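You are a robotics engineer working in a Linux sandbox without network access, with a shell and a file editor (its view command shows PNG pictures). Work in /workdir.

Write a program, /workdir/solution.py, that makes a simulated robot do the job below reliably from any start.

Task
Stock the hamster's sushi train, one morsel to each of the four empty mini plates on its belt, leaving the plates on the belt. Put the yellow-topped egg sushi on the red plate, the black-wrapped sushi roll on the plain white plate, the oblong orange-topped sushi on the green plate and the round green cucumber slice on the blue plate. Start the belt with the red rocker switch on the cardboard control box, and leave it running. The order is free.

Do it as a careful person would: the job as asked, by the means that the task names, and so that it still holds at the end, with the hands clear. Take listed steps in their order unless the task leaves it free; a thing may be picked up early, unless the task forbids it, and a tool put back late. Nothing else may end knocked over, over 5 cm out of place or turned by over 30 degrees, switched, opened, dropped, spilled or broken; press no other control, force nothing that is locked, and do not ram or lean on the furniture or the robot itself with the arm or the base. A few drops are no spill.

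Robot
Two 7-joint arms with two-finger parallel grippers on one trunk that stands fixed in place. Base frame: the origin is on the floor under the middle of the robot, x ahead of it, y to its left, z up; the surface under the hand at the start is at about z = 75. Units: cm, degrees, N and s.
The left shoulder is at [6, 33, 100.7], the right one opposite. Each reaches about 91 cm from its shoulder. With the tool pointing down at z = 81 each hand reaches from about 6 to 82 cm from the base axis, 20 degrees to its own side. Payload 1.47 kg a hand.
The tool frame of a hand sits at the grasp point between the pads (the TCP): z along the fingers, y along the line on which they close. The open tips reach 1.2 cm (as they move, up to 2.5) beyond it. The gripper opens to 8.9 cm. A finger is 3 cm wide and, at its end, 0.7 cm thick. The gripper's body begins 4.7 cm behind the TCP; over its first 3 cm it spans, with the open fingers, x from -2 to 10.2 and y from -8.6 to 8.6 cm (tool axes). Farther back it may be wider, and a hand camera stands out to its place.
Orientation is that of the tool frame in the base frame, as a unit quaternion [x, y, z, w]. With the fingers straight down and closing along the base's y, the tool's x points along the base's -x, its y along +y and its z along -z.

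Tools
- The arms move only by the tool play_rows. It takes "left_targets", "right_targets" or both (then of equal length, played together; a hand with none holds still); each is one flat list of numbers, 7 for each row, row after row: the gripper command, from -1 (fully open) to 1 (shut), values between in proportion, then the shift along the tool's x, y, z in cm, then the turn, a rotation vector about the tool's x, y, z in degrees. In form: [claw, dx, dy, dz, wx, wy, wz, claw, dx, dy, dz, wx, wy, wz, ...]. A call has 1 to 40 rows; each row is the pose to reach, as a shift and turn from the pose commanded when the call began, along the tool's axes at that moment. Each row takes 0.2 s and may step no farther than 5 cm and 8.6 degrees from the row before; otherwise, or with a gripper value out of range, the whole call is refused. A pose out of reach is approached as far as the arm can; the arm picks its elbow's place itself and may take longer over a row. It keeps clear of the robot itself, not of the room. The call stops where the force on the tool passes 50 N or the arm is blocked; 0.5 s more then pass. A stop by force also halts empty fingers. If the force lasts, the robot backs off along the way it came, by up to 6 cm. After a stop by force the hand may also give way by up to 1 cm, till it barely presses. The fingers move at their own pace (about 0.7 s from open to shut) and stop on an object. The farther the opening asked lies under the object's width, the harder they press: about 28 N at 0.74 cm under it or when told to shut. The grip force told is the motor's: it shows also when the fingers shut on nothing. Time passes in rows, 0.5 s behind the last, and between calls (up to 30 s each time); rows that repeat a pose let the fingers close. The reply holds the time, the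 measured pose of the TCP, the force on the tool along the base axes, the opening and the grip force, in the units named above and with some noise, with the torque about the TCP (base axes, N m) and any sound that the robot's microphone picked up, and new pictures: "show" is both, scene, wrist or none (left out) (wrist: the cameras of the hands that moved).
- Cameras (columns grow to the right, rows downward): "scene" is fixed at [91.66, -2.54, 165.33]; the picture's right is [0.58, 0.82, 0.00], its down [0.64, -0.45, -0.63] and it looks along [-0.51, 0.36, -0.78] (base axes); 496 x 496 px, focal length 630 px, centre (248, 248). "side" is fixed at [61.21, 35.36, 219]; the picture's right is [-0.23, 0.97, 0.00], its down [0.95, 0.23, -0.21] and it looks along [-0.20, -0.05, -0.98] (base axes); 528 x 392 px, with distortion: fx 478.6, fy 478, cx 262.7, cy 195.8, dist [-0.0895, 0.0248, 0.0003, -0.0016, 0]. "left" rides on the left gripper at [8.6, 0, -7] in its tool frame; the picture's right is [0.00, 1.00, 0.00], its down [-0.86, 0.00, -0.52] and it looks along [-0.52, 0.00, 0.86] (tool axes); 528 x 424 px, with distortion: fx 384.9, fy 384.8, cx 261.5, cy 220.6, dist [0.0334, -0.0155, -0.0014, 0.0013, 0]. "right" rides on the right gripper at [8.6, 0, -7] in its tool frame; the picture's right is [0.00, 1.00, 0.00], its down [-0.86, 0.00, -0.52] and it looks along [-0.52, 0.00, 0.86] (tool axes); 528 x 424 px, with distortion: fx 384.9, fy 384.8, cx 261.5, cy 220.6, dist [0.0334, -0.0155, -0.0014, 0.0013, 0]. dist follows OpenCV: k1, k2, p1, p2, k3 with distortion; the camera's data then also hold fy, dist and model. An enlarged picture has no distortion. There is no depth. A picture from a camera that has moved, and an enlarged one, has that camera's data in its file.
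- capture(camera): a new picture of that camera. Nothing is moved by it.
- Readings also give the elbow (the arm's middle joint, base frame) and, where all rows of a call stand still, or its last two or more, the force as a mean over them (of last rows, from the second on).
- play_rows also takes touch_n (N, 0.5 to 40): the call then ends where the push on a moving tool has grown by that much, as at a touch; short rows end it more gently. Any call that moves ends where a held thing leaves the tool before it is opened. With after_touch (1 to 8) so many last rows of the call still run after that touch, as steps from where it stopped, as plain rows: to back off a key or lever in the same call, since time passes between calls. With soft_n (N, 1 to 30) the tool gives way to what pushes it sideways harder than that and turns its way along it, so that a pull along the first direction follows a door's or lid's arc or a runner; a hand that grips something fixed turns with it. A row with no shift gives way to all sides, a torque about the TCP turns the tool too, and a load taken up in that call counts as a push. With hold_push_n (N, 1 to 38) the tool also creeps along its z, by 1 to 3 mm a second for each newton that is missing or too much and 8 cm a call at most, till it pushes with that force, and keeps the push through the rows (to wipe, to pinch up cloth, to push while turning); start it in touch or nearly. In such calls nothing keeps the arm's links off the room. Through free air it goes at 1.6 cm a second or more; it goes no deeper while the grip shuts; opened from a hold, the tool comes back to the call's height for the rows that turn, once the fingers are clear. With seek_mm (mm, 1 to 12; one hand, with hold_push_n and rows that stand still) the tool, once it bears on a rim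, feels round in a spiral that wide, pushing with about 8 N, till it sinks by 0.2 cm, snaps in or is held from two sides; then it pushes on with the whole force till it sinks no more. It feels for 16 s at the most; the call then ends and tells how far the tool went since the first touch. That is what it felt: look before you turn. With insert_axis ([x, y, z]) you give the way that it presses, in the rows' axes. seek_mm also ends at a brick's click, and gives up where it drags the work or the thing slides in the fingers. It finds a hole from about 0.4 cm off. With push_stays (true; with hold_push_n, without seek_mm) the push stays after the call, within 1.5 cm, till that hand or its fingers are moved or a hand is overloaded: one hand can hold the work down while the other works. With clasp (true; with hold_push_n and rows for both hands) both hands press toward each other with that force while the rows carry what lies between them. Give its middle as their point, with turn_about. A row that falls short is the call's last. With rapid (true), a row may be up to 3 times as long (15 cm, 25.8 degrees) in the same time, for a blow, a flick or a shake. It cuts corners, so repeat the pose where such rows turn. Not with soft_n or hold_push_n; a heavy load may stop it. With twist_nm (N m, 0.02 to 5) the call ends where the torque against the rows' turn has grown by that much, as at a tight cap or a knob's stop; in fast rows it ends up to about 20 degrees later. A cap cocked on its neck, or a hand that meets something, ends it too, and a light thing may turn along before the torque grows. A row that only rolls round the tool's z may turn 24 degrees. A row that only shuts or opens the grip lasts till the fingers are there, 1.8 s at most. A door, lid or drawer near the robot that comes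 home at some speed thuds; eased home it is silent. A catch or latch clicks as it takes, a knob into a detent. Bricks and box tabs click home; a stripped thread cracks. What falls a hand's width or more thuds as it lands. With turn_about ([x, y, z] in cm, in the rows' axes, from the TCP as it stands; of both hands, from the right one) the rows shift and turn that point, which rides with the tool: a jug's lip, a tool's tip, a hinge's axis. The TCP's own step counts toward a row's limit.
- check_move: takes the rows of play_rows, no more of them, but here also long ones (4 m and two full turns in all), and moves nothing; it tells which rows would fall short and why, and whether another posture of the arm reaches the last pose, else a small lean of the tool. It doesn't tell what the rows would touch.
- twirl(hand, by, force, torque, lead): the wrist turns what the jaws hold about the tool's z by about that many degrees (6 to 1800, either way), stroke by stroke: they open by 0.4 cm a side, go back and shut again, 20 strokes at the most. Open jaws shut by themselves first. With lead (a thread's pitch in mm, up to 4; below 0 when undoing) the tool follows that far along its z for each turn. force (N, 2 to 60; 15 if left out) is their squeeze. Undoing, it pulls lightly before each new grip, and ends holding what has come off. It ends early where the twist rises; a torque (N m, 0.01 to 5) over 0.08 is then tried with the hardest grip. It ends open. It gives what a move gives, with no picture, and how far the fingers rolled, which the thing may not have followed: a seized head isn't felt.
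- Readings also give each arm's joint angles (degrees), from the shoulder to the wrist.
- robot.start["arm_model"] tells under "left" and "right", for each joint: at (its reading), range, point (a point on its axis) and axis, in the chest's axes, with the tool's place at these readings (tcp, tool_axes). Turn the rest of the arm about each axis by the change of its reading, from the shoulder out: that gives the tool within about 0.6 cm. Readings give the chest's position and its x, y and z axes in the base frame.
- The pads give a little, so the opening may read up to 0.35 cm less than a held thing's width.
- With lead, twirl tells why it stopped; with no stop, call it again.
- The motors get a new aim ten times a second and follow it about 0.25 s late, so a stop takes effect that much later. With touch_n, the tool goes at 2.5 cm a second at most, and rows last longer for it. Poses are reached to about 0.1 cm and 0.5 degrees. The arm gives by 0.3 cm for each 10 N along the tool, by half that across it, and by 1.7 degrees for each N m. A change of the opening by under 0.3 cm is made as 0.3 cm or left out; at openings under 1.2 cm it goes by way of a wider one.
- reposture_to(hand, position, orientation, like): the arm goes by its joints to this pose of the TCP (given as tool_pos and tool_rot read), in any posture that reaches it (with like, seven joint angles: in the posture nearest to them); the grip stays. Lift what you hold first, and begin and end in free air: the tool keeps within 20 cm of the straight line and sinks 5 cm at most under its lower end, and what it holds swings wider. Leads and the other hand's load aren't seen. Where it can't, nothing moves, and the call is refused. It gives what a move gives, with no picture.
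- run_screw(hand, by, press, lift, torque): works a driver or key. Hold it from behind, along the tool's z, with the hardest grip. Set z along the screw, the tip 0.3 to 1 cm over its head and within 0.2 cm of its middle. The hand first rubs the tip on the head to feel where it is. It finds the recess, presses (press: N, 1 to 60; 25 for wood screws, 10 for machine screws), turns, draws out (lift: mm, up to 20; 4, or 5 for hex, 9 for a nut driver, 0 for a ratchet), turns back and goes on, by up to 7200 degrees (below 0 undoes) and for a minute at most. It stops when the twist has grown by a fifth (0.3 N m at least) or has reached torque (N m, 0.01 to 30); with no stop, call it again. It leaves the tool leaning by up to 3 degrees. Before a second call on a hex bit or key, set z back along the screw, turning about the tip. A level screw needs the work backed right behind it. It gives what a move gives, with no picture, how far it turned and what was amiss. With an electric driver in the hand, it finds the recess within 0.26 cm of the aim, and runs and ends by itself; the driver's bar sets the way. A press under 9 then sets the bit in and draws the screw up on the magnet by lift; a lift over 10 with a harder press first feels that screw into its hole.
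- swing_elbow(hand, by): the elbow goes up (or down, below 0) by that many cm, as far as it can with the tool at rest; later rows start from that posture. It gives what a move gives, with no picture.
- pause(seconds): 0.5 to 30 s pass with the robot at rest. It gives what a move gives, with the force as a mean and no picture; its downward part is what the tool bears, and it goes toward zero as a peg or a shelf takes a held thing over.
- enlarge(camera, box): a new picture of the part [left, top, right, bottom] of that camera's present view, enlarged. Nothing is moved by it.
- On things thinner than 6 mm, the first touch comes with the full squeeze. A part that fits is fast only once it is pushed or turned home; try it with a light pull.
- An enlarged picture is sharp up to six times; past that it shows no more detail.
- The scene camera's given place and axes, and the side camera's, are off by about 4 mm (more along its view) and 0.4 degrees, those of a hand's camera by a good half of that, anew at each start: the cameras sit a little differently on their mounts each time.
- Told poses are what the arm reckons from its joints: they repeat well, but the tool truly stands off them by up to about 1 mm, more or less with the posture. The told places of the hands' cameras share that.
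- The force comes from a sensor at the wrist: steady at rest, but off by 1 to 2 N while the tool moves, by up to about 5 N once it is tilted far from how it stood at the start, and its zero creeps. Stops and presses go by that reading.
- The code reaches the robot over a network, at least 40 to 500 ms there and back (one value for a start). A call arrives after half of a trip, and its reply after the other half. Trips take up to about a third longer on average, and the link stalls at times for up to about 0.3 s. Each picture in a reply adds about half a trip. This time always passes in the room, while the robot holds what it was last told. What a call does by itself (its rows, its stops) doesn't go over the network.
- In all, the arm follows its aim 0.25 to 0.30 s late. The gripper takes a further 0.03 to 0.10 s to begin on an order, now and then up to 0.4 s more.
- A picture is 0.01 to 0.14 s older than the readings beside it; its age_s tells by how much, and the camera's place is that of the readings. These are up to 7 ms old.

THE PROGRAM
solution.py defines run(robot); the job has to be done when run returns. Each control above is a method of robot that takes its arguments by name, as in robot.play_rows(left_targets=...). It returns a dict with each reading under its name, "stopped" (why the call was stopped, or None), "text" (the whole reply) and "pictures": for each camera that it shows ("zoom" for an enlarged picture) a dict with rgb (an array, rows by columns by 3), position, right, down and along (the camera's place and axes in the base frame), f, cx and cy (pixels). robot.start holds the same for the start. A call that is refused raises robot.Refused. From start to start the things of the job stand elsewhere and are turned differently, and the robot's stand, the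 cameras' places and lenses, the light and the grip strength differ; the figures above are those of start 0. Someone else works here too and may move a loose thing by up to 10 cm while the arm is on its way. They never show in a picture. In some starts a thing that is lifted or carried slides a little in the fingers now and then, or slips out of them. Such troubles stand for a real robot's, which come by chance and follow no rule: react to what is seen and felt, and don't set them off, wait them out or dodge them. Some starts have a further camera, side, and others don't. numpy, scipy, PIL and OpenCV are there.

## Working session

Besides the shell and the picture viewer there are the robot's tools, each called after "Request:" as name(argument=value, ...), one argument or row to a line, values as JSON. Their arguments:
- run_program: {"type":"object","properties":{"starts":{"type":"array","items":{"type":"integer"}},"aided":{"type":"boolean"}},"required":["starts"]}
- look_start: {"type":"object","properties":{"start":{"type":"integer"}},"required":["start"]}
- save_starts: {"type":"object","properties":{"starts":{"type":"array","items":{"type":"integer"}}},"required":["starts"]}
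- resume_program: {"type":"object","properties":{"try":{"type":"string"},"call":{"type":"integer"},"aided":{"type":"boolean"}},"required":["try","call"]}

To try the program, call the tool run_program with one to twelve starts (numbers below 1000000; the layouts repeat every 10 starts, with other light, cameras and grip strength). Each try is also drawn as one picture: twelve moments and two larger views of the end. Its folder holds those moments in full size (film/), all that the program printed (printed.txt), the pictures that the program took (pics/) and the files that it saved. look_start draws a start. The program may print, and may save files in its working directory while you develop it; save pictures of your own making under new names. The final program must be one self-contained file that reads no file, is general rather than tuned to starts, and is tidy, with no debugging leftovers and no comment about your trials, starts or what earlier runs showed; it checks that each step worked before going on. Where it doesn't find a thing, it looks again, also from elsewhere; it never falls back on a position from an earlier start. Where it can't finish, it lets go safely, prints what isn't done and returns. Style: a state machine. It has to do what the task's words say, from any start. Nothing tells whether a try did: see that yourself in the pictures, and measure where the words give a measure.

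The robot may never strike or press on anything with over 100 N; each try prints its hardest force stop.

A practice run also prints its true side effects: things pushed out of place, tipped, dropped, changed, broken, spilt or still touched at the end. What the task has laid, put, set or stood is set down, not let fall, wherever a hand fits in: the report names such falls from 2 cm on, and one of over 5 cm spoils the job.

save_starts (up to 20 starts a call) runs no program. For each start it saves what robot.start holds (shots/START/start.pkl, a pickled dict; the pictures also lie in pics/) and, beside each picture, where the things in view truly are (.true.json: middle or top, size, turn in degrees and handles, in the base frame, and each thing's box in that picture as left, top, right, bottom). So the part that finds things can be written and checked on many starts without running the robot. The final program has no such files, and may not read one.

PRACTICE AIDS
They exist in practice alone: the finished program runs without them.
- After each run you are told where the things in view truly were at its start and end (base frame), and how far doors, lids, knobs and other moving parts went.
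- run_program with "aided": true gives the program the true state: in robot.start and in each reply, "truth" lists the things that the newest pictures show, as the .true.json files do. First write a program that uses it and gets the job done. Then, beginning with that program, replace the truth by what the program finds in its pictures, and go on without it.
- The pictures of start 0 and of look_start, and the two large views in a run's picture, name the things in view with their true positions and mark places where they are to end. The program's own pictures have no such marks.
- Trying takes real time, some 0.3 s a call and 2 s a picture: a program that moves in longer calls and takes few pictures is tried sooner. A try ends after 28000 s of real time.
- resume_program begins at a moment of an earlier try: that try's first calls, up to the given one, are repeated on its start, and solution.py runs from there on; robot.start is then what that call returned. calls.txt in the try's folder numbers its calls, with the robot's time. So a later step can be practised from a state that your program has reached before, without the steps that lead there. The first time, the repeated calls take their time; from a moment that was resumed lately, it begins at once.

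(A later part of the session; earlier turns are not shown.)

View /workdir/v/a.png

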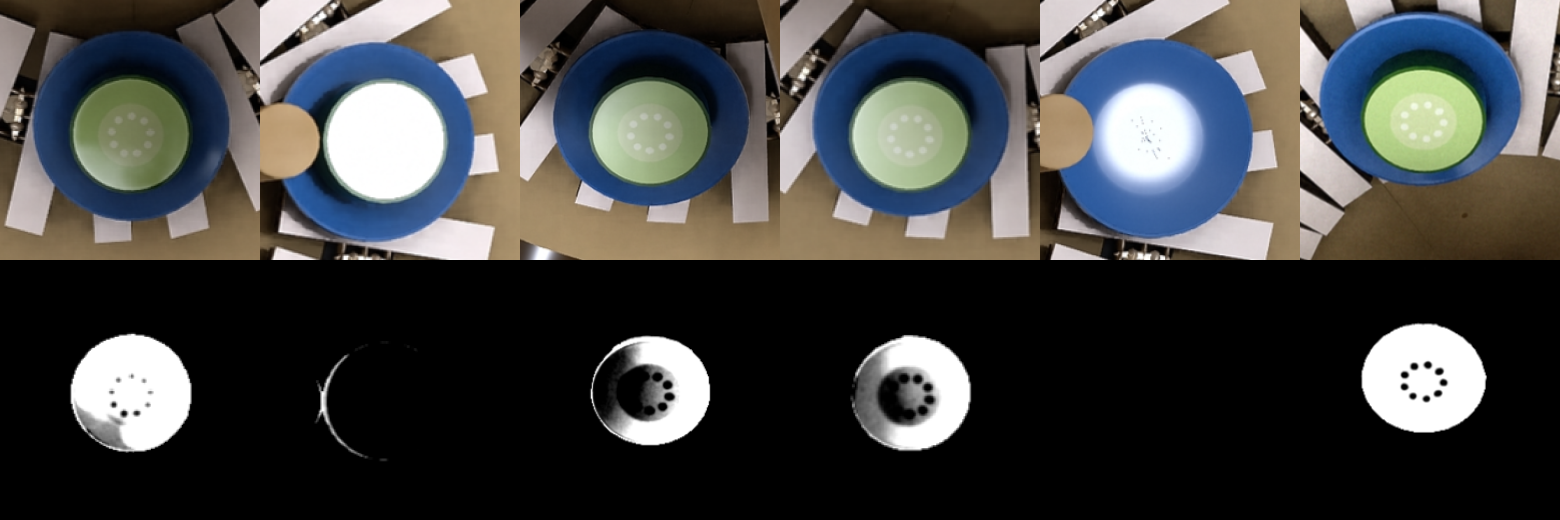

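```bash
cd /workdir && wc -l part_*.py && cat build.sh && cat part_a.py
```

```text
  285 part_a.py
   40 part_d.py
  142 part_m.py
   84 part_p.py
  476 part_s.py
   26 part_t.py
  339 part_v.py
  107 part_x.py
   44 part_x0.py
 1543 total
#!/bin/sh
cd /workdir; cat part_a.py part_v.py part_p.py part_m.py part_s.py $1 > solution.py; python3 -c "import solution"
"""Stock the four mini plates of the hamster's sushi train, then start its belt.

Lengths are in cm, angles in degrees. A hand's pose is [x, y, z, facing, lean, side]:
the TCP, the bearing of the tool's x (the camera's side), the swing of the fingers
from straight down toward that bearing, and their swing across it.
"""
import enum
import itertools
import math
from collections import Counter
from dataclasses import dataclass
from functools import cached_property

import cv2
import numpy as np
from scipy import ndimage, optimize
from scipy.spatial.transform import Rotation

# --------------------------------------------------------------------------- the robot

SHOULDERS = {"left": np.array([6.0, 33.0, 100.7]), "right": np.array([6.0, -33.0, 100.7])}
OUTWARD = {"left": 1, "right": -1}
UPPER_ARM, FOREARM, FOREARM_KINK = 29.77, 35.12, 12.7
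WRIST_OFFSET, WRIST_TO_TCP = 7.6, 24.7
FULL_OPENING = 8.9
TIP = 2.5
FINGER_HALF_WIDTH, FINGER_THICKNESS, FINGER_LINK = 1.5, 0.72, 5.5
CAMERA_IN_TOOL = np.array([8.6, 0.0, -7.0])
UP = np.array([0.0, 0.0, 1.0])


def wrap(angle, period=360.0):
    return (angle + period / 2) % period - period / 2


def unit(vectors):
    return vectors / np.maximum(np.linalg.norm(vectors, axis=-1, keepdims=True), 1e-9)


def bearing(vector):
    return np.degrees(np.arctan2(vector[..., 1], vector[..., 0]))


def heading_vector(angle):
    return np.stack([np.cos(np.radians(angle)), np.sin(np.radians(angle))], axis=-1)


def tool_axes(angles):
    """Rotation matrices of the tool for [facing, lean, side]."""
    euler = np.asarray(angles, float) * [1, -1, 1] + [0, 0, 180]
    return Rotation.from_euler("ZYX", euler, degrees=True).as_matrix()


def poses_at(point, angles, in_tool):
    """The poses with these angles that bring a point of the tool to a point in the room."""
    angles = np.asarray(angles, float)
    offset = np.einsum("...ij,...j->...i", tool_axes(angles), np.asarray(in_tool, float))
    return np.concatenate([point - offset, angles], axis=-1)


def shifted(poses, shift):
    moved = np.array(poses, float)
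    moved[..., :3] += shift
    return moved


def backed_off(poses, distance):
    return shifted(poses, -distance * tool_axes(poses[..., 3:])[..., 2])


def azimuth(hand, point):
    """The bearing of a point or pose from this hand's shoulder."""
    return bearing(np.asarray(point)[..., :3] - SHOULDERS[hand])


def joint_room(hand, poses):
    """Per pose, with the elbow up: 1 well inside the arm's range, below 0 outside it."""
    poses = np.atleast_2d(poses)
    axes = tool_axes(poses[:, 3:])
    along = axes[..., 2]
    flange = poses[:, :3] - WRIST_TO_TCP * along - SHOULDERS[hand]
    forearm = unit(flange * [1, 1, 0])
    for _ in range(6):
        across = unit(forearm - np.sum(forearm * along, 1, keepdims=True) * along)
        wrist = flange - WRIST_OFFSET * across
        span = np.linalg.norm(wrist, axis=1)
        at_wrist = (span ** 2 + FOREARM ** 2 - UPPER_ARM ** 2) / (2 * span * FOREARM)
        pitch = np.arcsin(wrist[:, 2] / span) - np.arccos(np.clip(at_wrist, -1, 1))
        pitch = pitch[:, None] - np.radians(FOREARM_KINK)
        forearm = unit(wrist * [1, 1, 0]) * np.cos(pitch) + UP * np.sin(pitch)
    bend = np.degrees(np.arccos(np.clip(np.sum(forearm * along, 1), -1, 1)))
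    roll = np.degrees(np.arctan2(np.sum(np.cross(axes[..., 0], across) * along, 1),
                                 np.sum(axes[..., 0] * across, 1)))
    turned = poses[:, 3] - bearing(flange)
    roll = turned + wrap(roll - turned)
    rooms = [(UPPER_ARM + FOREARM - 0.5 - span) / 1.5, (span - 17) / 6,
             (np.linalg.norm(wrist[:, :2], axis=1) - 6) / 8,
             (bend - 12) / 20, (160 - bend) / 20, (162 - np.abs(roll)) / 30]
    return np.minimum(np.min(rooms, axis=0), 1)


def hand_spheres(opening):
    """The hand as balls [x, y, z, radius] in the tool frame."""
    pad = opening / 2
    half = [(x, pad + 0.36, z, 0.4) for x in (-1.15, -0.4, 0.4, 1.15) for z in (2.1, 1.4)]
    half += [(x, pad + 0.9, z, 1.0) for x in (-0.7, 0.7) for z in (0.3, -1.0)]
    half += [(0, pad + 1.4, -2.5, 1.4), (0, pad + 3.0, -3.9, 1.4), (0, pad + 4.6, -4.9, 1.2),
             (0, pad + 3.8, -7.0, 1.4), (0, 1.0, -6.5, 2.5), (0, 3.0, -6.8, 2.5),
             (0, 2.4, -9.5, 3.3), (0, 1.0, -13.0, 4.0),
             (-4.5, 1.3, -8.8, 2.0), (-4.5, 1.3, -10.8, 2.0)]
    mirrored = [(x, -y, z, r) for x, y, z, r in half]
    middle = [(0, 0, -18, 4.4), (0, 0, -24, 6.0), (9.0, 0, -7.9, 2.3), (6.0, 0, -10.3, 1.2)]
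    return np.array(half + mirrored + middle)


# ---------------------------------------------------------------- the cardboard restaurant
# Its frame: the origin is on the table under the middle of the belt, u points away from
# the open front, v along the belt to the left. Heights are above the table.

TABLE_Z = 75.0
TABLE_FRONT, FLOOR_FRONT, RIGHT_WALL, LEFT_WALL = -47.5, -19.5, -25.2, 40.0
FLOOR_HEIGHT, BELT_HEIGHT, PLATE_FLOOR, PLATE_RIM = 0.4, 5.6, 5.75, 6.0
BELT_RADIUS, BELT_HALF_STRAIGHT, BELT_HALF_WIDTH, COUNTER_RADIUS = 5.3, 7.7, 1.7, 8.2
SWITCH_AT, SWITCH_HEIGHT, SWITCH_SIZE = np.array([-13.8, -28.2]), 4.95, (3.2, 1.9)

# Solid from the table up: [u from, u to, v from, v to, rounding, height].
FIXTURES = np.array([
    [-19.6, 38.0, -25.5, -24.9, 0.0, 17.4],     # right wall
    [-19.6, 38.0, 39.5, 40.5, 0.0, 17.4],       # left wall
    [22.0, 38.0, -25.0, 40.0, 0.0, 18.0],       # back of the shop
    [-18.0, -18.0, -22.9, -22.9, 1.5, 16.8],    # lanterns
    [-18.0, -18.0, 37.7, 37.7, 1.5, 16.8],
    [-19.5, 22.0, -25.0, 40.0, 0.0, FLOOR_HEIGHT],
    [0.0, 0.0, -BELT_HALF_STRAIGHT, BELT_HALF_STRAIGHT, COUNTER_RADIUS, BELT_HEIGHT],
    [0.1, 0.3, -8.5, 8.5, 0.4, 14.2],           # sign
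    [-0.6, 0.0, -6.0, 5.8, 1.3, 8.0],           # ornaments under it
    [5.7, 5.7, -14.1, -14.1, 1.3, 7.0],         # plant
    [-0.3, -0.3, -22.0, -17.0, 1.2, 3.6],       # motor
    [-11.4, -11.4, 5.4, 5.4, 2.2, 3.8],         # stools and crate
    [12.0, 12.0, -4.5, -4.5, 1.8, 3.8],
    [-9.6, -9.6, -2.0, -2.0, 1.8, 2.1],
    [-18.8, -8.8, 21.7, 36.7, 0.0, 2.2],        # tray
    [-20.1, -8.2, -45.2, -25.5, 0.0, 4.2],      # control box, its back and its other controls
    [-8.5, -8.0, -45.2, -25.5, 0.0, 8.1],
    [-13.8, -13.8, -33.7, -33.7, 1.2, 6.1],
    [-14.7, -13.8, -39.0, -39.0, 0.6, 7.3],
    [-15.4, -12.2, -44.0, -42.0, 0.0, 5.4],
    [-20.2, -9.0, -68.0, -48.0, 0.0, 3.3],      # things beside the restaurant
    [-1.0, 36.0, -60.0, -29.0, 0.0, 16.0],
    [-6.0, 36.0, -90.0, -62.0, 0.0, 27.0],
    [-20.0, 30.0, 41.0, 65.0, 0.0, 4.0],
    [-20.0, 30.0, 65.0, 110.0, 0.0, 12.0],
])


@dataclass
class Shop:
    """Where the restaurant stands, and what keeps the hand away in and around it."""
    origin: np.ndarray
    heading: float
    table_z: float = TABLE_Z

    def turn(self):
        (cos, sin) = heading_vector(self.heading)
        return np.array([[cos, -sin, 0], [sin, cos, 0], [0, 0, 1]])

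    def to_shop(self, points):
        return (np.asarray(points, float) - [*self.origin, self.table_z]) @ self.turn()

    def to_room(self, points):
        return np.asarray(points, float) @ self.turn().T + [*self.origin, self.table_z]

    def disc(self, top, radius):
        """An obstacle round a point in the room that reaches up to it."""
        u, v, height = self.to_shop(top)
        return [u, u, v, v, radius, height]

    def obstacles(self, loose=(), above=-1.0):
        columns = [self.disc(shoulder + 6 * UP, 8.0) for shoulder in SHOULDERS.values()]
        every = np.vstack([FIXTURES, *columns, *loose])
        return every[every[:, 5] > above]

    def gaps(self, points, obstacles):
        """Level distance and height from each obstacle's top to each point."""
        local = self.to_shop(points)[..., None, :].astype(np.float32)
        boxes = obstacles.astype(np.float32)
        du = np.maximum(np.maximum(boxes[:, 0] - local[..., 0], local[..., 0] - boxes[:, 1]), 0)
        dv = np.maximum(np.maximum(boxes[:, 2] - local[..., 1], local[..., 1] - boxes[:, 3]), 0)
        return np.maximum(np.hypot(du, dv) - boxes[:, 4], 0), local[..., 2] - boxes[:, 5]

    def hand_gaps(self, poses, opening, obstacles):
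        poses, balls = np.atleast_2d(poses), hand_spheres(opening)
        centres = poses[:, None, :3] + balls[:, :3] @ tool_axes(poses[:, 3:]).transpose(0, 2, 1)
        return *self.gaps(centres, obstacles), balls[:, 3, None]

    def clearance(self, poses, opening, obstacles):
        """Per pose, the hand's least distance from the obstacles."""
        level, height, radii = self.hand_gaps(poses, opening, obstacles)
        return (np.hypot(level, np.maximum(height, 0)) - radii).min(axis=(1, 2))

    def lift_needed(self, poses, opening, obstacles, margin):
        """Per pose, how far the hand must rise to pass the obstacles with this margin."""
        level, height, radii = self.hand_gaps(poses, opening, obstacles)
        chord = (radii + margin) ** 2 - level ** 2
        return np.where(chord > 0, np.sqrt(np.abs(chord)) - height, -99).max(axis=(1, 2))

    def in_sight(self, eyes, targets, radius, obstacles):
        """Per eye, whether a disc of this radius round its target is in plain view."""
        rims = np.atleast_2d(targets)[:, None] + radius * np.array([[1, 0, 0], [-1, 0, 0], [0, 1, 0], [0, -1, 0]])
        share = np.linspace(0, 1, 40)[:, None, None] ** 2
        lines = rims[:, None] + share * (np.atleast_2d(eyes)[:, None, None] - rims[:, None])
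        tall = obstacles[obstacles[:, 5] > rims[..., 2].min() - self.table_z + 0.5]
        level, height = self.gaps(lines, tall)
        return ~((level < 0.15) & (height < 0.15)).any(axis=(1, 2, 3))


def belt_offset(local):
    """Distance of points in the shop's frame from the line that the belt runs round."""
    return np.hypot(local[..., 0], np.maximum(np.abs(local[..., 1]) - BELT_HALF_STRAIGHT, 0))


BELT_LENGTH = 4 * BELT_HALF_STRAIGHT + 2 * math.pi * BELT_RADIUS


def belt_points(travel, offset=BELT_RADIUS):
    """[u, v] at these distances along the belt, from the right end of its front run."""
    half, along = np.divmod(np.asarray(travel, float) % BELT_LENGTH, BELT_LENGTH / 2)
    straight = np.minimum(along, 2 * BELT_HALF_STRAIGHT)
    angle = (along - straight) / BELT_RADIUS
    points = np.stack([-offset * np.cos(angle),
                       straight - BELT_HALF_STRAIGHT + offset * np.sin(angle)], axis=-1)
    return points * (1 - 2 * half)[..., None]


def support_height(local):
    """Height of the surface at a point in the shop's frame."""
    if belt_offset(local) < COUNTER_RADIUS:
        return BELT_HEIGHT
    inside = local[0] > FLOOR_FRONT and RIGHT_WALL < local[1] < LEFT_WALL
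    return FLOOR_HEIGHT if inside else 0.0


# ------------------------------------------------------------------------------ routes

def sample_line(waypoints, step, turn_step=7.0):
    """Poses through the waypoints, close enough together to be rows."""
    poses = [np.asarray(waypoints[0], float)]
    for start, end in zip(waypoints, waypoints[1:]):
        turn = abs(end[3] - start[3]) + np.linalg.norm(end[4:] - start[4:])
        count = max(np.linalg.norm(end[:3] - start[:3]) / step, turn / turn_step, 1e-3)
        poses += list(np.linspace(start, end, math.ceil(count) + 1)[1:])
    return np.array(poses)


def plan_route(shop, hand, start, goal, opening, obstacles, loaded):
    """Waypoints over and round the obstacles, or None. A load is carried low."""
    margin = 1.3 if loaded else 2.2
    table = [[-200, 200, -200, 200, 0, 0.4]]
    obstacles = np.vstack([obstacles, table])

    def before_shop(pose):
        u, v, height = shop.to_shop(pose[:3])
        return shop.to_room([min(u, FLOOR_FRONT - 11), v, height])

    best, least = None, np.inf
    for vias in ([], [before_shop(goal)], [before_shop(start), before_shop(goal)]):
        corners = np.array([start[:3], *vias, goal[:3]])
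        lengths = np.r_[0, np.cumsum(np.linalg.norm(np.diff(corners[:, :2], axis=0), axis=1) + 1e-3)]
        corners = [np.r_[corner[:2], (start + share * (goal - start))[2:]]
                   for corner, share in zip(corners, lengths / lengths[-1])]
        poses = sample_line(corners, 2.0, 6.0)
        travel = np.r_[0, np.cumsum(np.linalg.norm(np.diff(poses[:, :2], axis=0), axis=1))]
        if loaded:
            poses[1:-1, 2] = min(start[2], goal[2])
        heights = poses[:, 2] + np.maximum(shop.lift_needed(poses, opening, obstacles, margin), 0)
        heights = ndimage.maximum_filter1d(heights, 3)
        heights = (heights - 1.2 * np.abs(travel[:, None] - travel)).max(axis=1)
        poses[:, 2] = np.minimum(np.maximum.accumulate(heights),
                                 np.maximum.accumulate(heights[::-1])[::-1])
        cost = np.sum(np.diff(travel) * (1 + 0.4 * loaded * (poses[1:, 2] - shop.table_z - TIP)))
        cost += 2 * poses[:, 2].max()
        room = joint_room(hand, np.vstack([start, goal, poses]))
        if room[2:].min() >= min(0, room[:2].min()) - 0.25 and cost < least:
            best, least = [start, poses[0], *poses, poses[-1], goal], cost
    return best
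```

```bash
cd /workdir && cat part_v.py
```

```text
# ----------------------------------------------------------------------------- pictures

def ramp(values, zero, one):
    return np.clip((values - zero) / (one - zero), 0, 1)


def disc_kernel(diameter):
    return cv2.getStructuringElement(cv2.MORPH_ELLIPSE, (int(diameter) | 1,) * 2)


class View:
    """A picture and its camera."""

    def __init__(self, picture):
        self.rgb = picture["rgb"]
        self.axes = np.array([picture[name] for name in ("right", "down", "along")], float)
        self.eye = np.array(picture["position"], float)
        self.focal = np.array([picture["f"], picture.get("fy", picture["f"])])
        self.middle = np.array([picture["cx"], picture["cy"]])
        self.distortion = picture.get("dist", np.zeros(5))
        self.size = np.array(self.rgb.shape[1::-1])

    def pixels(self, points):
        """Where points show; those far out of view are put well off the picture."""
        local = (points - self.eye) @ self.axes.T
        x, y = np.moveaxis(local[..., :2] / np.maximum(local[..., 2:], 1e-3), -1, 0)
        k1, k2, p1, p2, k3 = self.distortion
        r2 = np.minimum(x * x + y * y, 1.5)
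        radial = 1 + r2 * (k1 + r2 * (k2 + r2 * k3))
        bent = np.stack([x * radial + 2 * p1 * x * y + p2 * (r2 + 2 * x * x),
                         y * radial + 2 * p2 * x * y + p1 * (r2 + 2 * y * y)], axis=-1)
        return np.where(r2[..., None] < 1.5, bent * self.focal + self.middle, -9999.0)

    def shows(self, point):
        pixel = self.pixels(point)
        return bool((pixel > 2).all() and (pixel < self.size - 2).all())

    def scale(self, point):
        """Pixels to a cm at this point."""
        return self.focal[0] / max((point - self.eye) @ self.axes[2], 1.0)

    def slide(self, point, shift):
        """The point at the same height that shows this many pixels farther on."""
        pixel, moved = self.pixels(point) + shift, np.array(point, float)
        for _ in range(4):
            slope = (self.pixels(moved + 0.01 * np.eye(3)[:2]) - self.pixels(moved)) / 0.01
            moved[:2] += np.linalg.lstsq(slope.T, pixel - self.pixels(moved), rcond=None)[0]
        return moved

    def sample(self, image, points):
        """The image's values at a grid of points; 0 where they are out of view."""
        return cv2.remap(image.astype(np.float32), self.pixels(points).astype(np.float32), None,
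                         cv2.INTER_LINEAR)

    @cached_property
    def colours(self):
        """Hue, saturation and brightness, with the picture's own white as white."""
        rgb = cv2.GaussianBlur(self.rgb.astype(np.float32), (0, 0), 0.6) + 1
        value = rgb.max(axis=2)
        brightest = np.percentile(value, 99)
        pale = (rgb.min(axis=2) > 0.76 * value) & (value > 0.55 * brightest)
        white = np.median(rgb[pale], axis=0) if pale.mean() > 0.02 else np.full(3, brightest)
        return cv2.split(cv2.cvtColor((rgb / white).astype(np.float32), cv2.COLOR_RGB2HSV))

    def likeness(self, colour, point):
        """Per pixel, from 0 to 1, how well it fits a colour of the things round this point."""
        hue, saturation, value = self.colours
        if colour == "black":
            window = np.ones((int(2.2 * self.scale(point)) | 1,) * 2, np.uint8)
            around = cv2.morphologyEx(value, cv2.MORPH_CLOSE, window)
            return np.maximum(ramp(value / around, 0.6, 0.3), ramp(value, 0.12, 0.07))
        if colour == "table":
            return ramp(saturation, 0.3, 0.2) * ramp(value, 0.2, 0.35)
        if colour == "white":
            return ramp(saturation, 0.36, 0.22) * ramp(value, 0.45, 0.75)
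        if colour == "china":
            smooth = cv2.morphologyEx(value * ramp(saturation, 0.36, 0.24), cv2.MORPH_OPEN,
                                      disc_kernel(1.5 * self.scale(point)))
            return ramp(smooth / max(smooth.max(), 0.3), 0.55, 0.85)
        low, high, saturated = HUES[colour]
        off_hue = np.abs(wrap(hue - (low + high) / 2)) - (high - low) / 2
        return (ramp(off_hue, 2.5, -1.5) * ramp(saturation, 0.6 * saturated, saturated)
                * ramp(value, 0.04, 0.1))


# Colour: [hue from, hue to, the saturation from which it counts in full].
HUES = {"red": (-25, 13, 0.55), "orange": (9, 29, 0.68), "yellow": (41, 62, 0.48),
        "pale green": (62, 150, 0.17), "green": (70, 150, 0.28), "blue": (195, 250, 0.3)}


def outline_kernel(corners, blur):
    """Weights that compare the inside of the corners' hull (pixels round 0) with its outside."""
    half = int(np.abs(corners).max() + 3 * blur + 1)
    hull = cv2.convexHull(corners.astype(np.float32))[:, 0]
    normals = unit((np.roll(hull, -1, axis=0) - hull) @ [[0, -1], [1, 0]]).astype(np.float32)
    grid = np.mgrid[-half:half + 1, -half:half + 1][::-1].transpose(1, 2, 0).astype(np.float32)
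    depth = (np.sum(hull * normals, axis=1) - grid @ normals.T).min(axis=2) / blur
    weights = depth * np.exp(-depth ** 2 / 2)
    inside, outside = np.maximum(weights, 0), np.maximum(-weights, 0)
    return inside / inside.sum() - outside / outside.sum()


def match_outline(view, image, point, corners, reach, blur):
    """Score and pixel shift of the best place near the point for a body with these corners."""
    grain = min(1.0, 2.2 / (blur * view.scale(point)))
    centre = view.pixels(point)
    kernel = outline_kernel((view.pixels(point + corners) - centre) * grain,
                            max(blur * view.scale(point) * grain, 0.8))
    span = int(reach * view.scale(point) * grain) + 1
    half = span + len(kernel) // 2
    warp = np.column_stack([grain * np.eye(2), half - grain * centre])
    patch = cv2.warpAffine(image.astype(np.float32), warp, (2 * half + 1,) * 2)
    scores = cv2.matchTemplate(patch, kernel.astype(np.float32), cv2.TM_CCORR)
    scores[disc_kernel(2 * span) == 0] = -1
    best = scores.max()
    peaks, _ = ndimage.label(scores >= best - 0.04)
    peak = (peaks == peaks.flat[scores.argmax()]) * (scores - best + 0.041)
    return float(best), (np.array(ndimage.center_of_mass(peak))[::-1] - span) / grain


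# ---------------------------------------------------------------------- morsels and plates

def cylinder(radius, bottom, top):
    rim = radius * heading_vector(np.arange(0, 360, 15))
    return np.array([[x, y, z] for x, y in rim for z in (bottom, top)])


def slab(length, width, bottom, top, rounding=0.25):
    corners = cylinder(rounding, bottom, top)
    return corners + np.sign(corners.round(6)) * [length / 2 - rounding, width / 2 - rounding, 0]


def tipped(corners, rest):
    """The corners of a sushi that has fallen toward +x, its middle now this high."""
    return Rotation.from_euler("y", 90, degrees=True).apply(corners - 0.55 * UP) + rest * UP


@dataclass(eq=False)
class Posture:
    """One way for a thing to lie: the part that is looked for, and its size to the fingers."""
    colour: str
    corners: np.ndarray
    period: int = 0         # turn after which it looks the same; 0 if it is round
    width: float = 0.0
    height: float = 0.0
    upright: bool = True
    wrapping: np.ndarray = None


@dataclass
class Sighting:
    point: np.ndarray       # under the thing's middle, on what bears it
    yaw: float
    posture: Posture
    score: float


@dataclass(eq=False)
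class Thing:
    name: str
    colour: str
    radius: float
    postures: list

    def fit(self, view, near, reach, tipped_too):
        """The thing, if it shows within reach of a point on the surface that bears it."""
        fits = [fit_posture(view, posture, near, reach) for posture in self.postures
                if posture.upright or tipped_too]
        best = max(fits, key=lambda fit: fit.score + 0.15 * fit.posture.upright)
        return best if best.score > SURE else None


SURE = 0.5


def fit_posture(view, posture, near, reach):
    image = cv2.GaussianBlur(view.likeness(posture.colour, near).astype(np.float32), (0, 0),
                             0.03 * view.scale(near))
    size = np.ptp(posture.corners, axis=0).max()

    def best_of(yaws, point, reach, blur):
        turns = Rotation.from_euler("z", np.reshape(yaws, (-1, 1)), degrees=True).as_matrix()
        matches = [match_outline(view, image, point, posture.corners @ turn.T, reach, blur)
                   for turn in turns]
        best = int(np.argmax([score for score, _ in matches]))
        return Sighting(view.slide(point, matches[best][1]), yaws[best], posture, matches[best][0])

    rough = best_of(range(0, posture.period or 1, 15), near, reach, min(0.2, size / 4))
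    fit = best_of(rough.yaw + np.arange(-10, 11, 2.5) if posture.period else [0], rough.point, 0.4, 0.08)
    if posture.wrapping is not None:
        dark, _ = match_outline(view, view.likeness("black", near), fit.point, posture.wrapping, 0.15, 0.06)
        fit.score = min(fit.score, 0.3 + 2 * dark)
    return fit


def plate(name, colour, radius):
    return Thing(name, colour, radius, [Posture(colour, cylinder(radius, 0.15, PLATE_RIM - PLATE_FLOOR))])


def nigiri(name, colour, underside):
    upright = Posture(colour, slab(2.08, 1.1, underside, 1.08), 180, 1.1, 1.1)
    on_side = Posture(colour, tipped(slab(1.1, 2.08, underside, 1.08), 0.55), 360, 2.2, 1.1, False)
    return Thing(name, colour, 1.15, [upright, on_side])


def maki(name):
    wrapping = cylinder(0.7, 0, 1.1)
    upright = Posture("green", cylinder(0.21, 1.08, 1.12), 0, 1.4, 1.1, True, wrapping)
    on_side = Posture("black", tipped(wrapping, 0.7), 180, 1.4, 1.4, False)
    return Thing(name, "black", 0.7, [upright, on_side])


def cucumber(name):
    return Thing(name, "pale green", 0.95, [Posture("pale green", cylinder(0.94, 0, 0.5), 0, 1.88, 0.5)])


MENU = {nigiri("egg sushi", "yellow", 0.7): plate("red plate", "red", 1.33),
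        maki("sushi roll"): plate("white plate", "china", 1.7),
        nigiri("orange-topped sushi", "orange", 0.8): plate("green plate", "green", 1.5),
        cucumber("cucumber slice"): plate("blue plate", "blue", 1.5)}
SWITCH = Thing("belt switch", "red", 1.9, [Posture("red", slab(*SWITCH_SIZE, -0.4, 0.1, 0.1), 180)])


def camera_offset(view, position, rotation, opening):
    """How far [right, down] a hand's camera sits off its told place, by the fingertips; or None."""
    steps = np.arange(-1.3, 1.3, 0.02)
    tip = TIP - FINGER_LINK + math.sqrt(FINGER_LINK ** 2 - (opening / 2 - 0.9) ** 2)
    inward = np.r_[np.ones(20), np.zeros(21)] / 20
    edge = np.r_[-np.ones(4), 0, np.ones(4)] / 4
    offsets = []
    for side in (-1, 1):
        face = level_grid(tip + steps, side * (opening / 2 + FINGER_THICKNESS + steps), FINGER_HALF_WIDTH)
        face = position + face[..., ::-1] @ rotation.as_matrix().T
        light = np.log(view.sample(view.colours[2], face) + 0.05)
        corner = np.minimum(cv2.sepFilter2D(light, -1, inward, edge), cv2.sepFilter2D(light, -1, edge, inward))
        corner[np.abs(steps) > 0.9] = corner[:, np.abs(steps) > 0.9] = 0
        if corner.max() < 0.35:
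            return None
        expected = face[len(steps) // 2, len(steps) // 2]
        seen = face[np.unravel_index(corner.argmax(), corner.shape)]
        offsets.append((view.pixels(expected) - view.pixels(seen)) / view.scale(expected))
    agree = np.abs(offsets[0] - offsets[1]) < [0.5, 0.12]
    return np.mean(offsets, axis=0) if agree.all() else None


# ------------------------------------------------------------------ searching whole pictures

def level_grid(xs, ys, z):
    return np.stack(np.broadcast_arrays(xs[:, None], ys[None, :], z), axis=-1)


def spot_morsel(view, morsel, shop, height):
    """(score, point) of the lone patches of a morsel's colour and size on a level of the shop."""
    grain = 0.2
    local = level_grid(np.arange(TABLE_FRONT - 6, 24, grain), np.arange(-80, 60, grain), height)
    middles = shop.to_room(local) + 0.7 * morsel.postures[0].height * UP
    shown = view.sample(np.ones(view.size[::-1]), middles) > 0.9
    if not shown.any():
        return []
    colour = view.sample(view.likeness(morsel.colour, middles[shown].mean(axis=0)), middles)
    colour = cv2.morphologyEx(colour, cv2.MORPH_CLOSE, disc_kernel(0.9 / grain))
    not_table = 1 - view.sample(view.likeness("table", None), middles)
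    not_table = cv2.blur(not_table * shown * (local[..., 0] > TABLE_FRONT + 1), (27, 27))
    patches, _ = ndimage.label(colour > 0.3)
    found = []
    for label, where in enumerate(ndimage.find_objects(patches), 1):
        index = tuple((part.start + part.stop) // 2 for part in where)
        area = colour[where][patches[where] == label].sum() * grain ** 2
        if (area > 0.3 and max(patches[where].shape) * grain < 4 and local[index][0] > TABLE_FRONT - 1
                and abs(support_height(local[index]) - height) < 0.5
                and shop.in_sight(view.eye, middles[index], 0, FIXTURES)[0]):
            score = min(area / morsel.radius ** 2, 1) * ramp(not_table[index], 0.7, 0.12).clip(0.2)
            found.append((float(score), shop.to_room([*local[index][:2], support_height(local[index])])))
    return found


def spot_shop(views):
    """The likeliest place of the restaurant, by the oval of its belt and its red switch; or None."""
    grain = 0.5
    points = level_grid(np.arange(0, 130, grain), np.arange(-120, 120, grain), TABLE_Z + BELT_HEIGHT)

    def mosaic(colour):
        maps = [view.sample(view.likeness(colour, None), points) for view in views]
        if colour == "white":
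            maps = [cv2.morphologyEx(image, cv2.MORPH_TOPHAT, disc_kernel(6 / grain)) for image in maps]
        return np.max(maps, axis=0)

    white = mosaic("white")
    red = cv2.dilate(cv2.blur(mosaic("red"), (3, 3)), disc_kernel(5 / grain))
    around = level_grid(*[np.arange(-18, 18.1, grain)] * 2, TABLE_Z)
    best, shop = 0.2, None
    for heading in range(-177, 181, 3):
        trial = Shop(np.zeros(2), heading)
        across = np.abs(belt_offset(trial.to_shop(around)) - BELT_RADIUS)
        belt, flanks = across < BELT_HALF_WIDTH, np.abs(across - BELT_HALF_WIDTH - 1.1) < 0.9
        scores = cv2.filter2D(white, -1, belt / belt.sum() - flanks / flanks.sum(), borderType=cv2.BORDER_CONSTANT)
        scores *= 1 + ndimage.shift(red, -trial.to_room([*SWITCH_AT, 0])[:2] / grain, order=0)
        scores *= trial.to_shop(points)[..., 0] > -TABLE_FRONT
        if scores.max() > best:
            best = scores.max()
            shop = Shop(points[np.unravel_index(scores.argmax(), scores.shape)][:2], heading)
    return shop


def fit_shop(view, rough):
    """The restaurant's place by the edges of its belt in a close view from above; or None."""
    middle = rough.to_room([0, 0, BELT_HEIGHT])
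    white = cv2.morphologyEx(view.likeness("white", middle), cv2.MORPH_CLOSE,
                             disc_kernel(0.6 * view.scale(middle)))
    travel = np.linspace(0, BELT_LENGTH, 300)
    values = np.array([*rough.origin, rough.heading, rough.table_z])
    for blur in (0.7, 0.2):
        image = cv2.GaussianBlur(white, (0, 0), blur * view.scale(middle))
        lines = np.array([belt_points(travel, BELT_RADIUS + side * (BELT_HALF_WIDTH + beyond * blur))
                          for beyond in (-1.3, 1.3) for side in (-1, 1)])
        lines = np.dstack([lines, np.full(lines.shape[:2], BELT_HEIGHT)])

        def misfit(trial):
            seen = view.sample(image, Shop(trial[:2], *trial[2:]).to_room(lines))
            return seen[2:].mean() - seen[:2].mean()

        simplex = values + np.vstack([np.zeros(4), blur * np.diag([1, 1, 4, 2])])
        result = optimize.minimize(misfit, values, method="Nelder-Mead",
                                   options={"initial_simplex": simplex, "xatol": 0.01})
        values = result.x
    if -result.fun < 0.3:
        return None
    return Shop(values[:2], values[2], TABLE_Z if abs(values[3] - TABLE_Z) < 0.8 else values[3])


def scan_belt(view, thing, shop):
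    """The point of the belt that shows most of a plate's colour."""
    travel = np.arange(0, BELT_LENGTH, 0.3)
    line = shop.to_room(np.column_stack([belt_points(travel), np.full(len(travel), PLATE_FLOOR)]))
    patch = np.vstack([cylinder(share * thing.radius, 0, 0.2) for share in (0.4, 0.8)])
    cover = view.sample(view.likeness(thing.colour, line.mean(axis=0)), line[:, None] + patch).mean(axis=1)
    return line[cover.argmax()]
```

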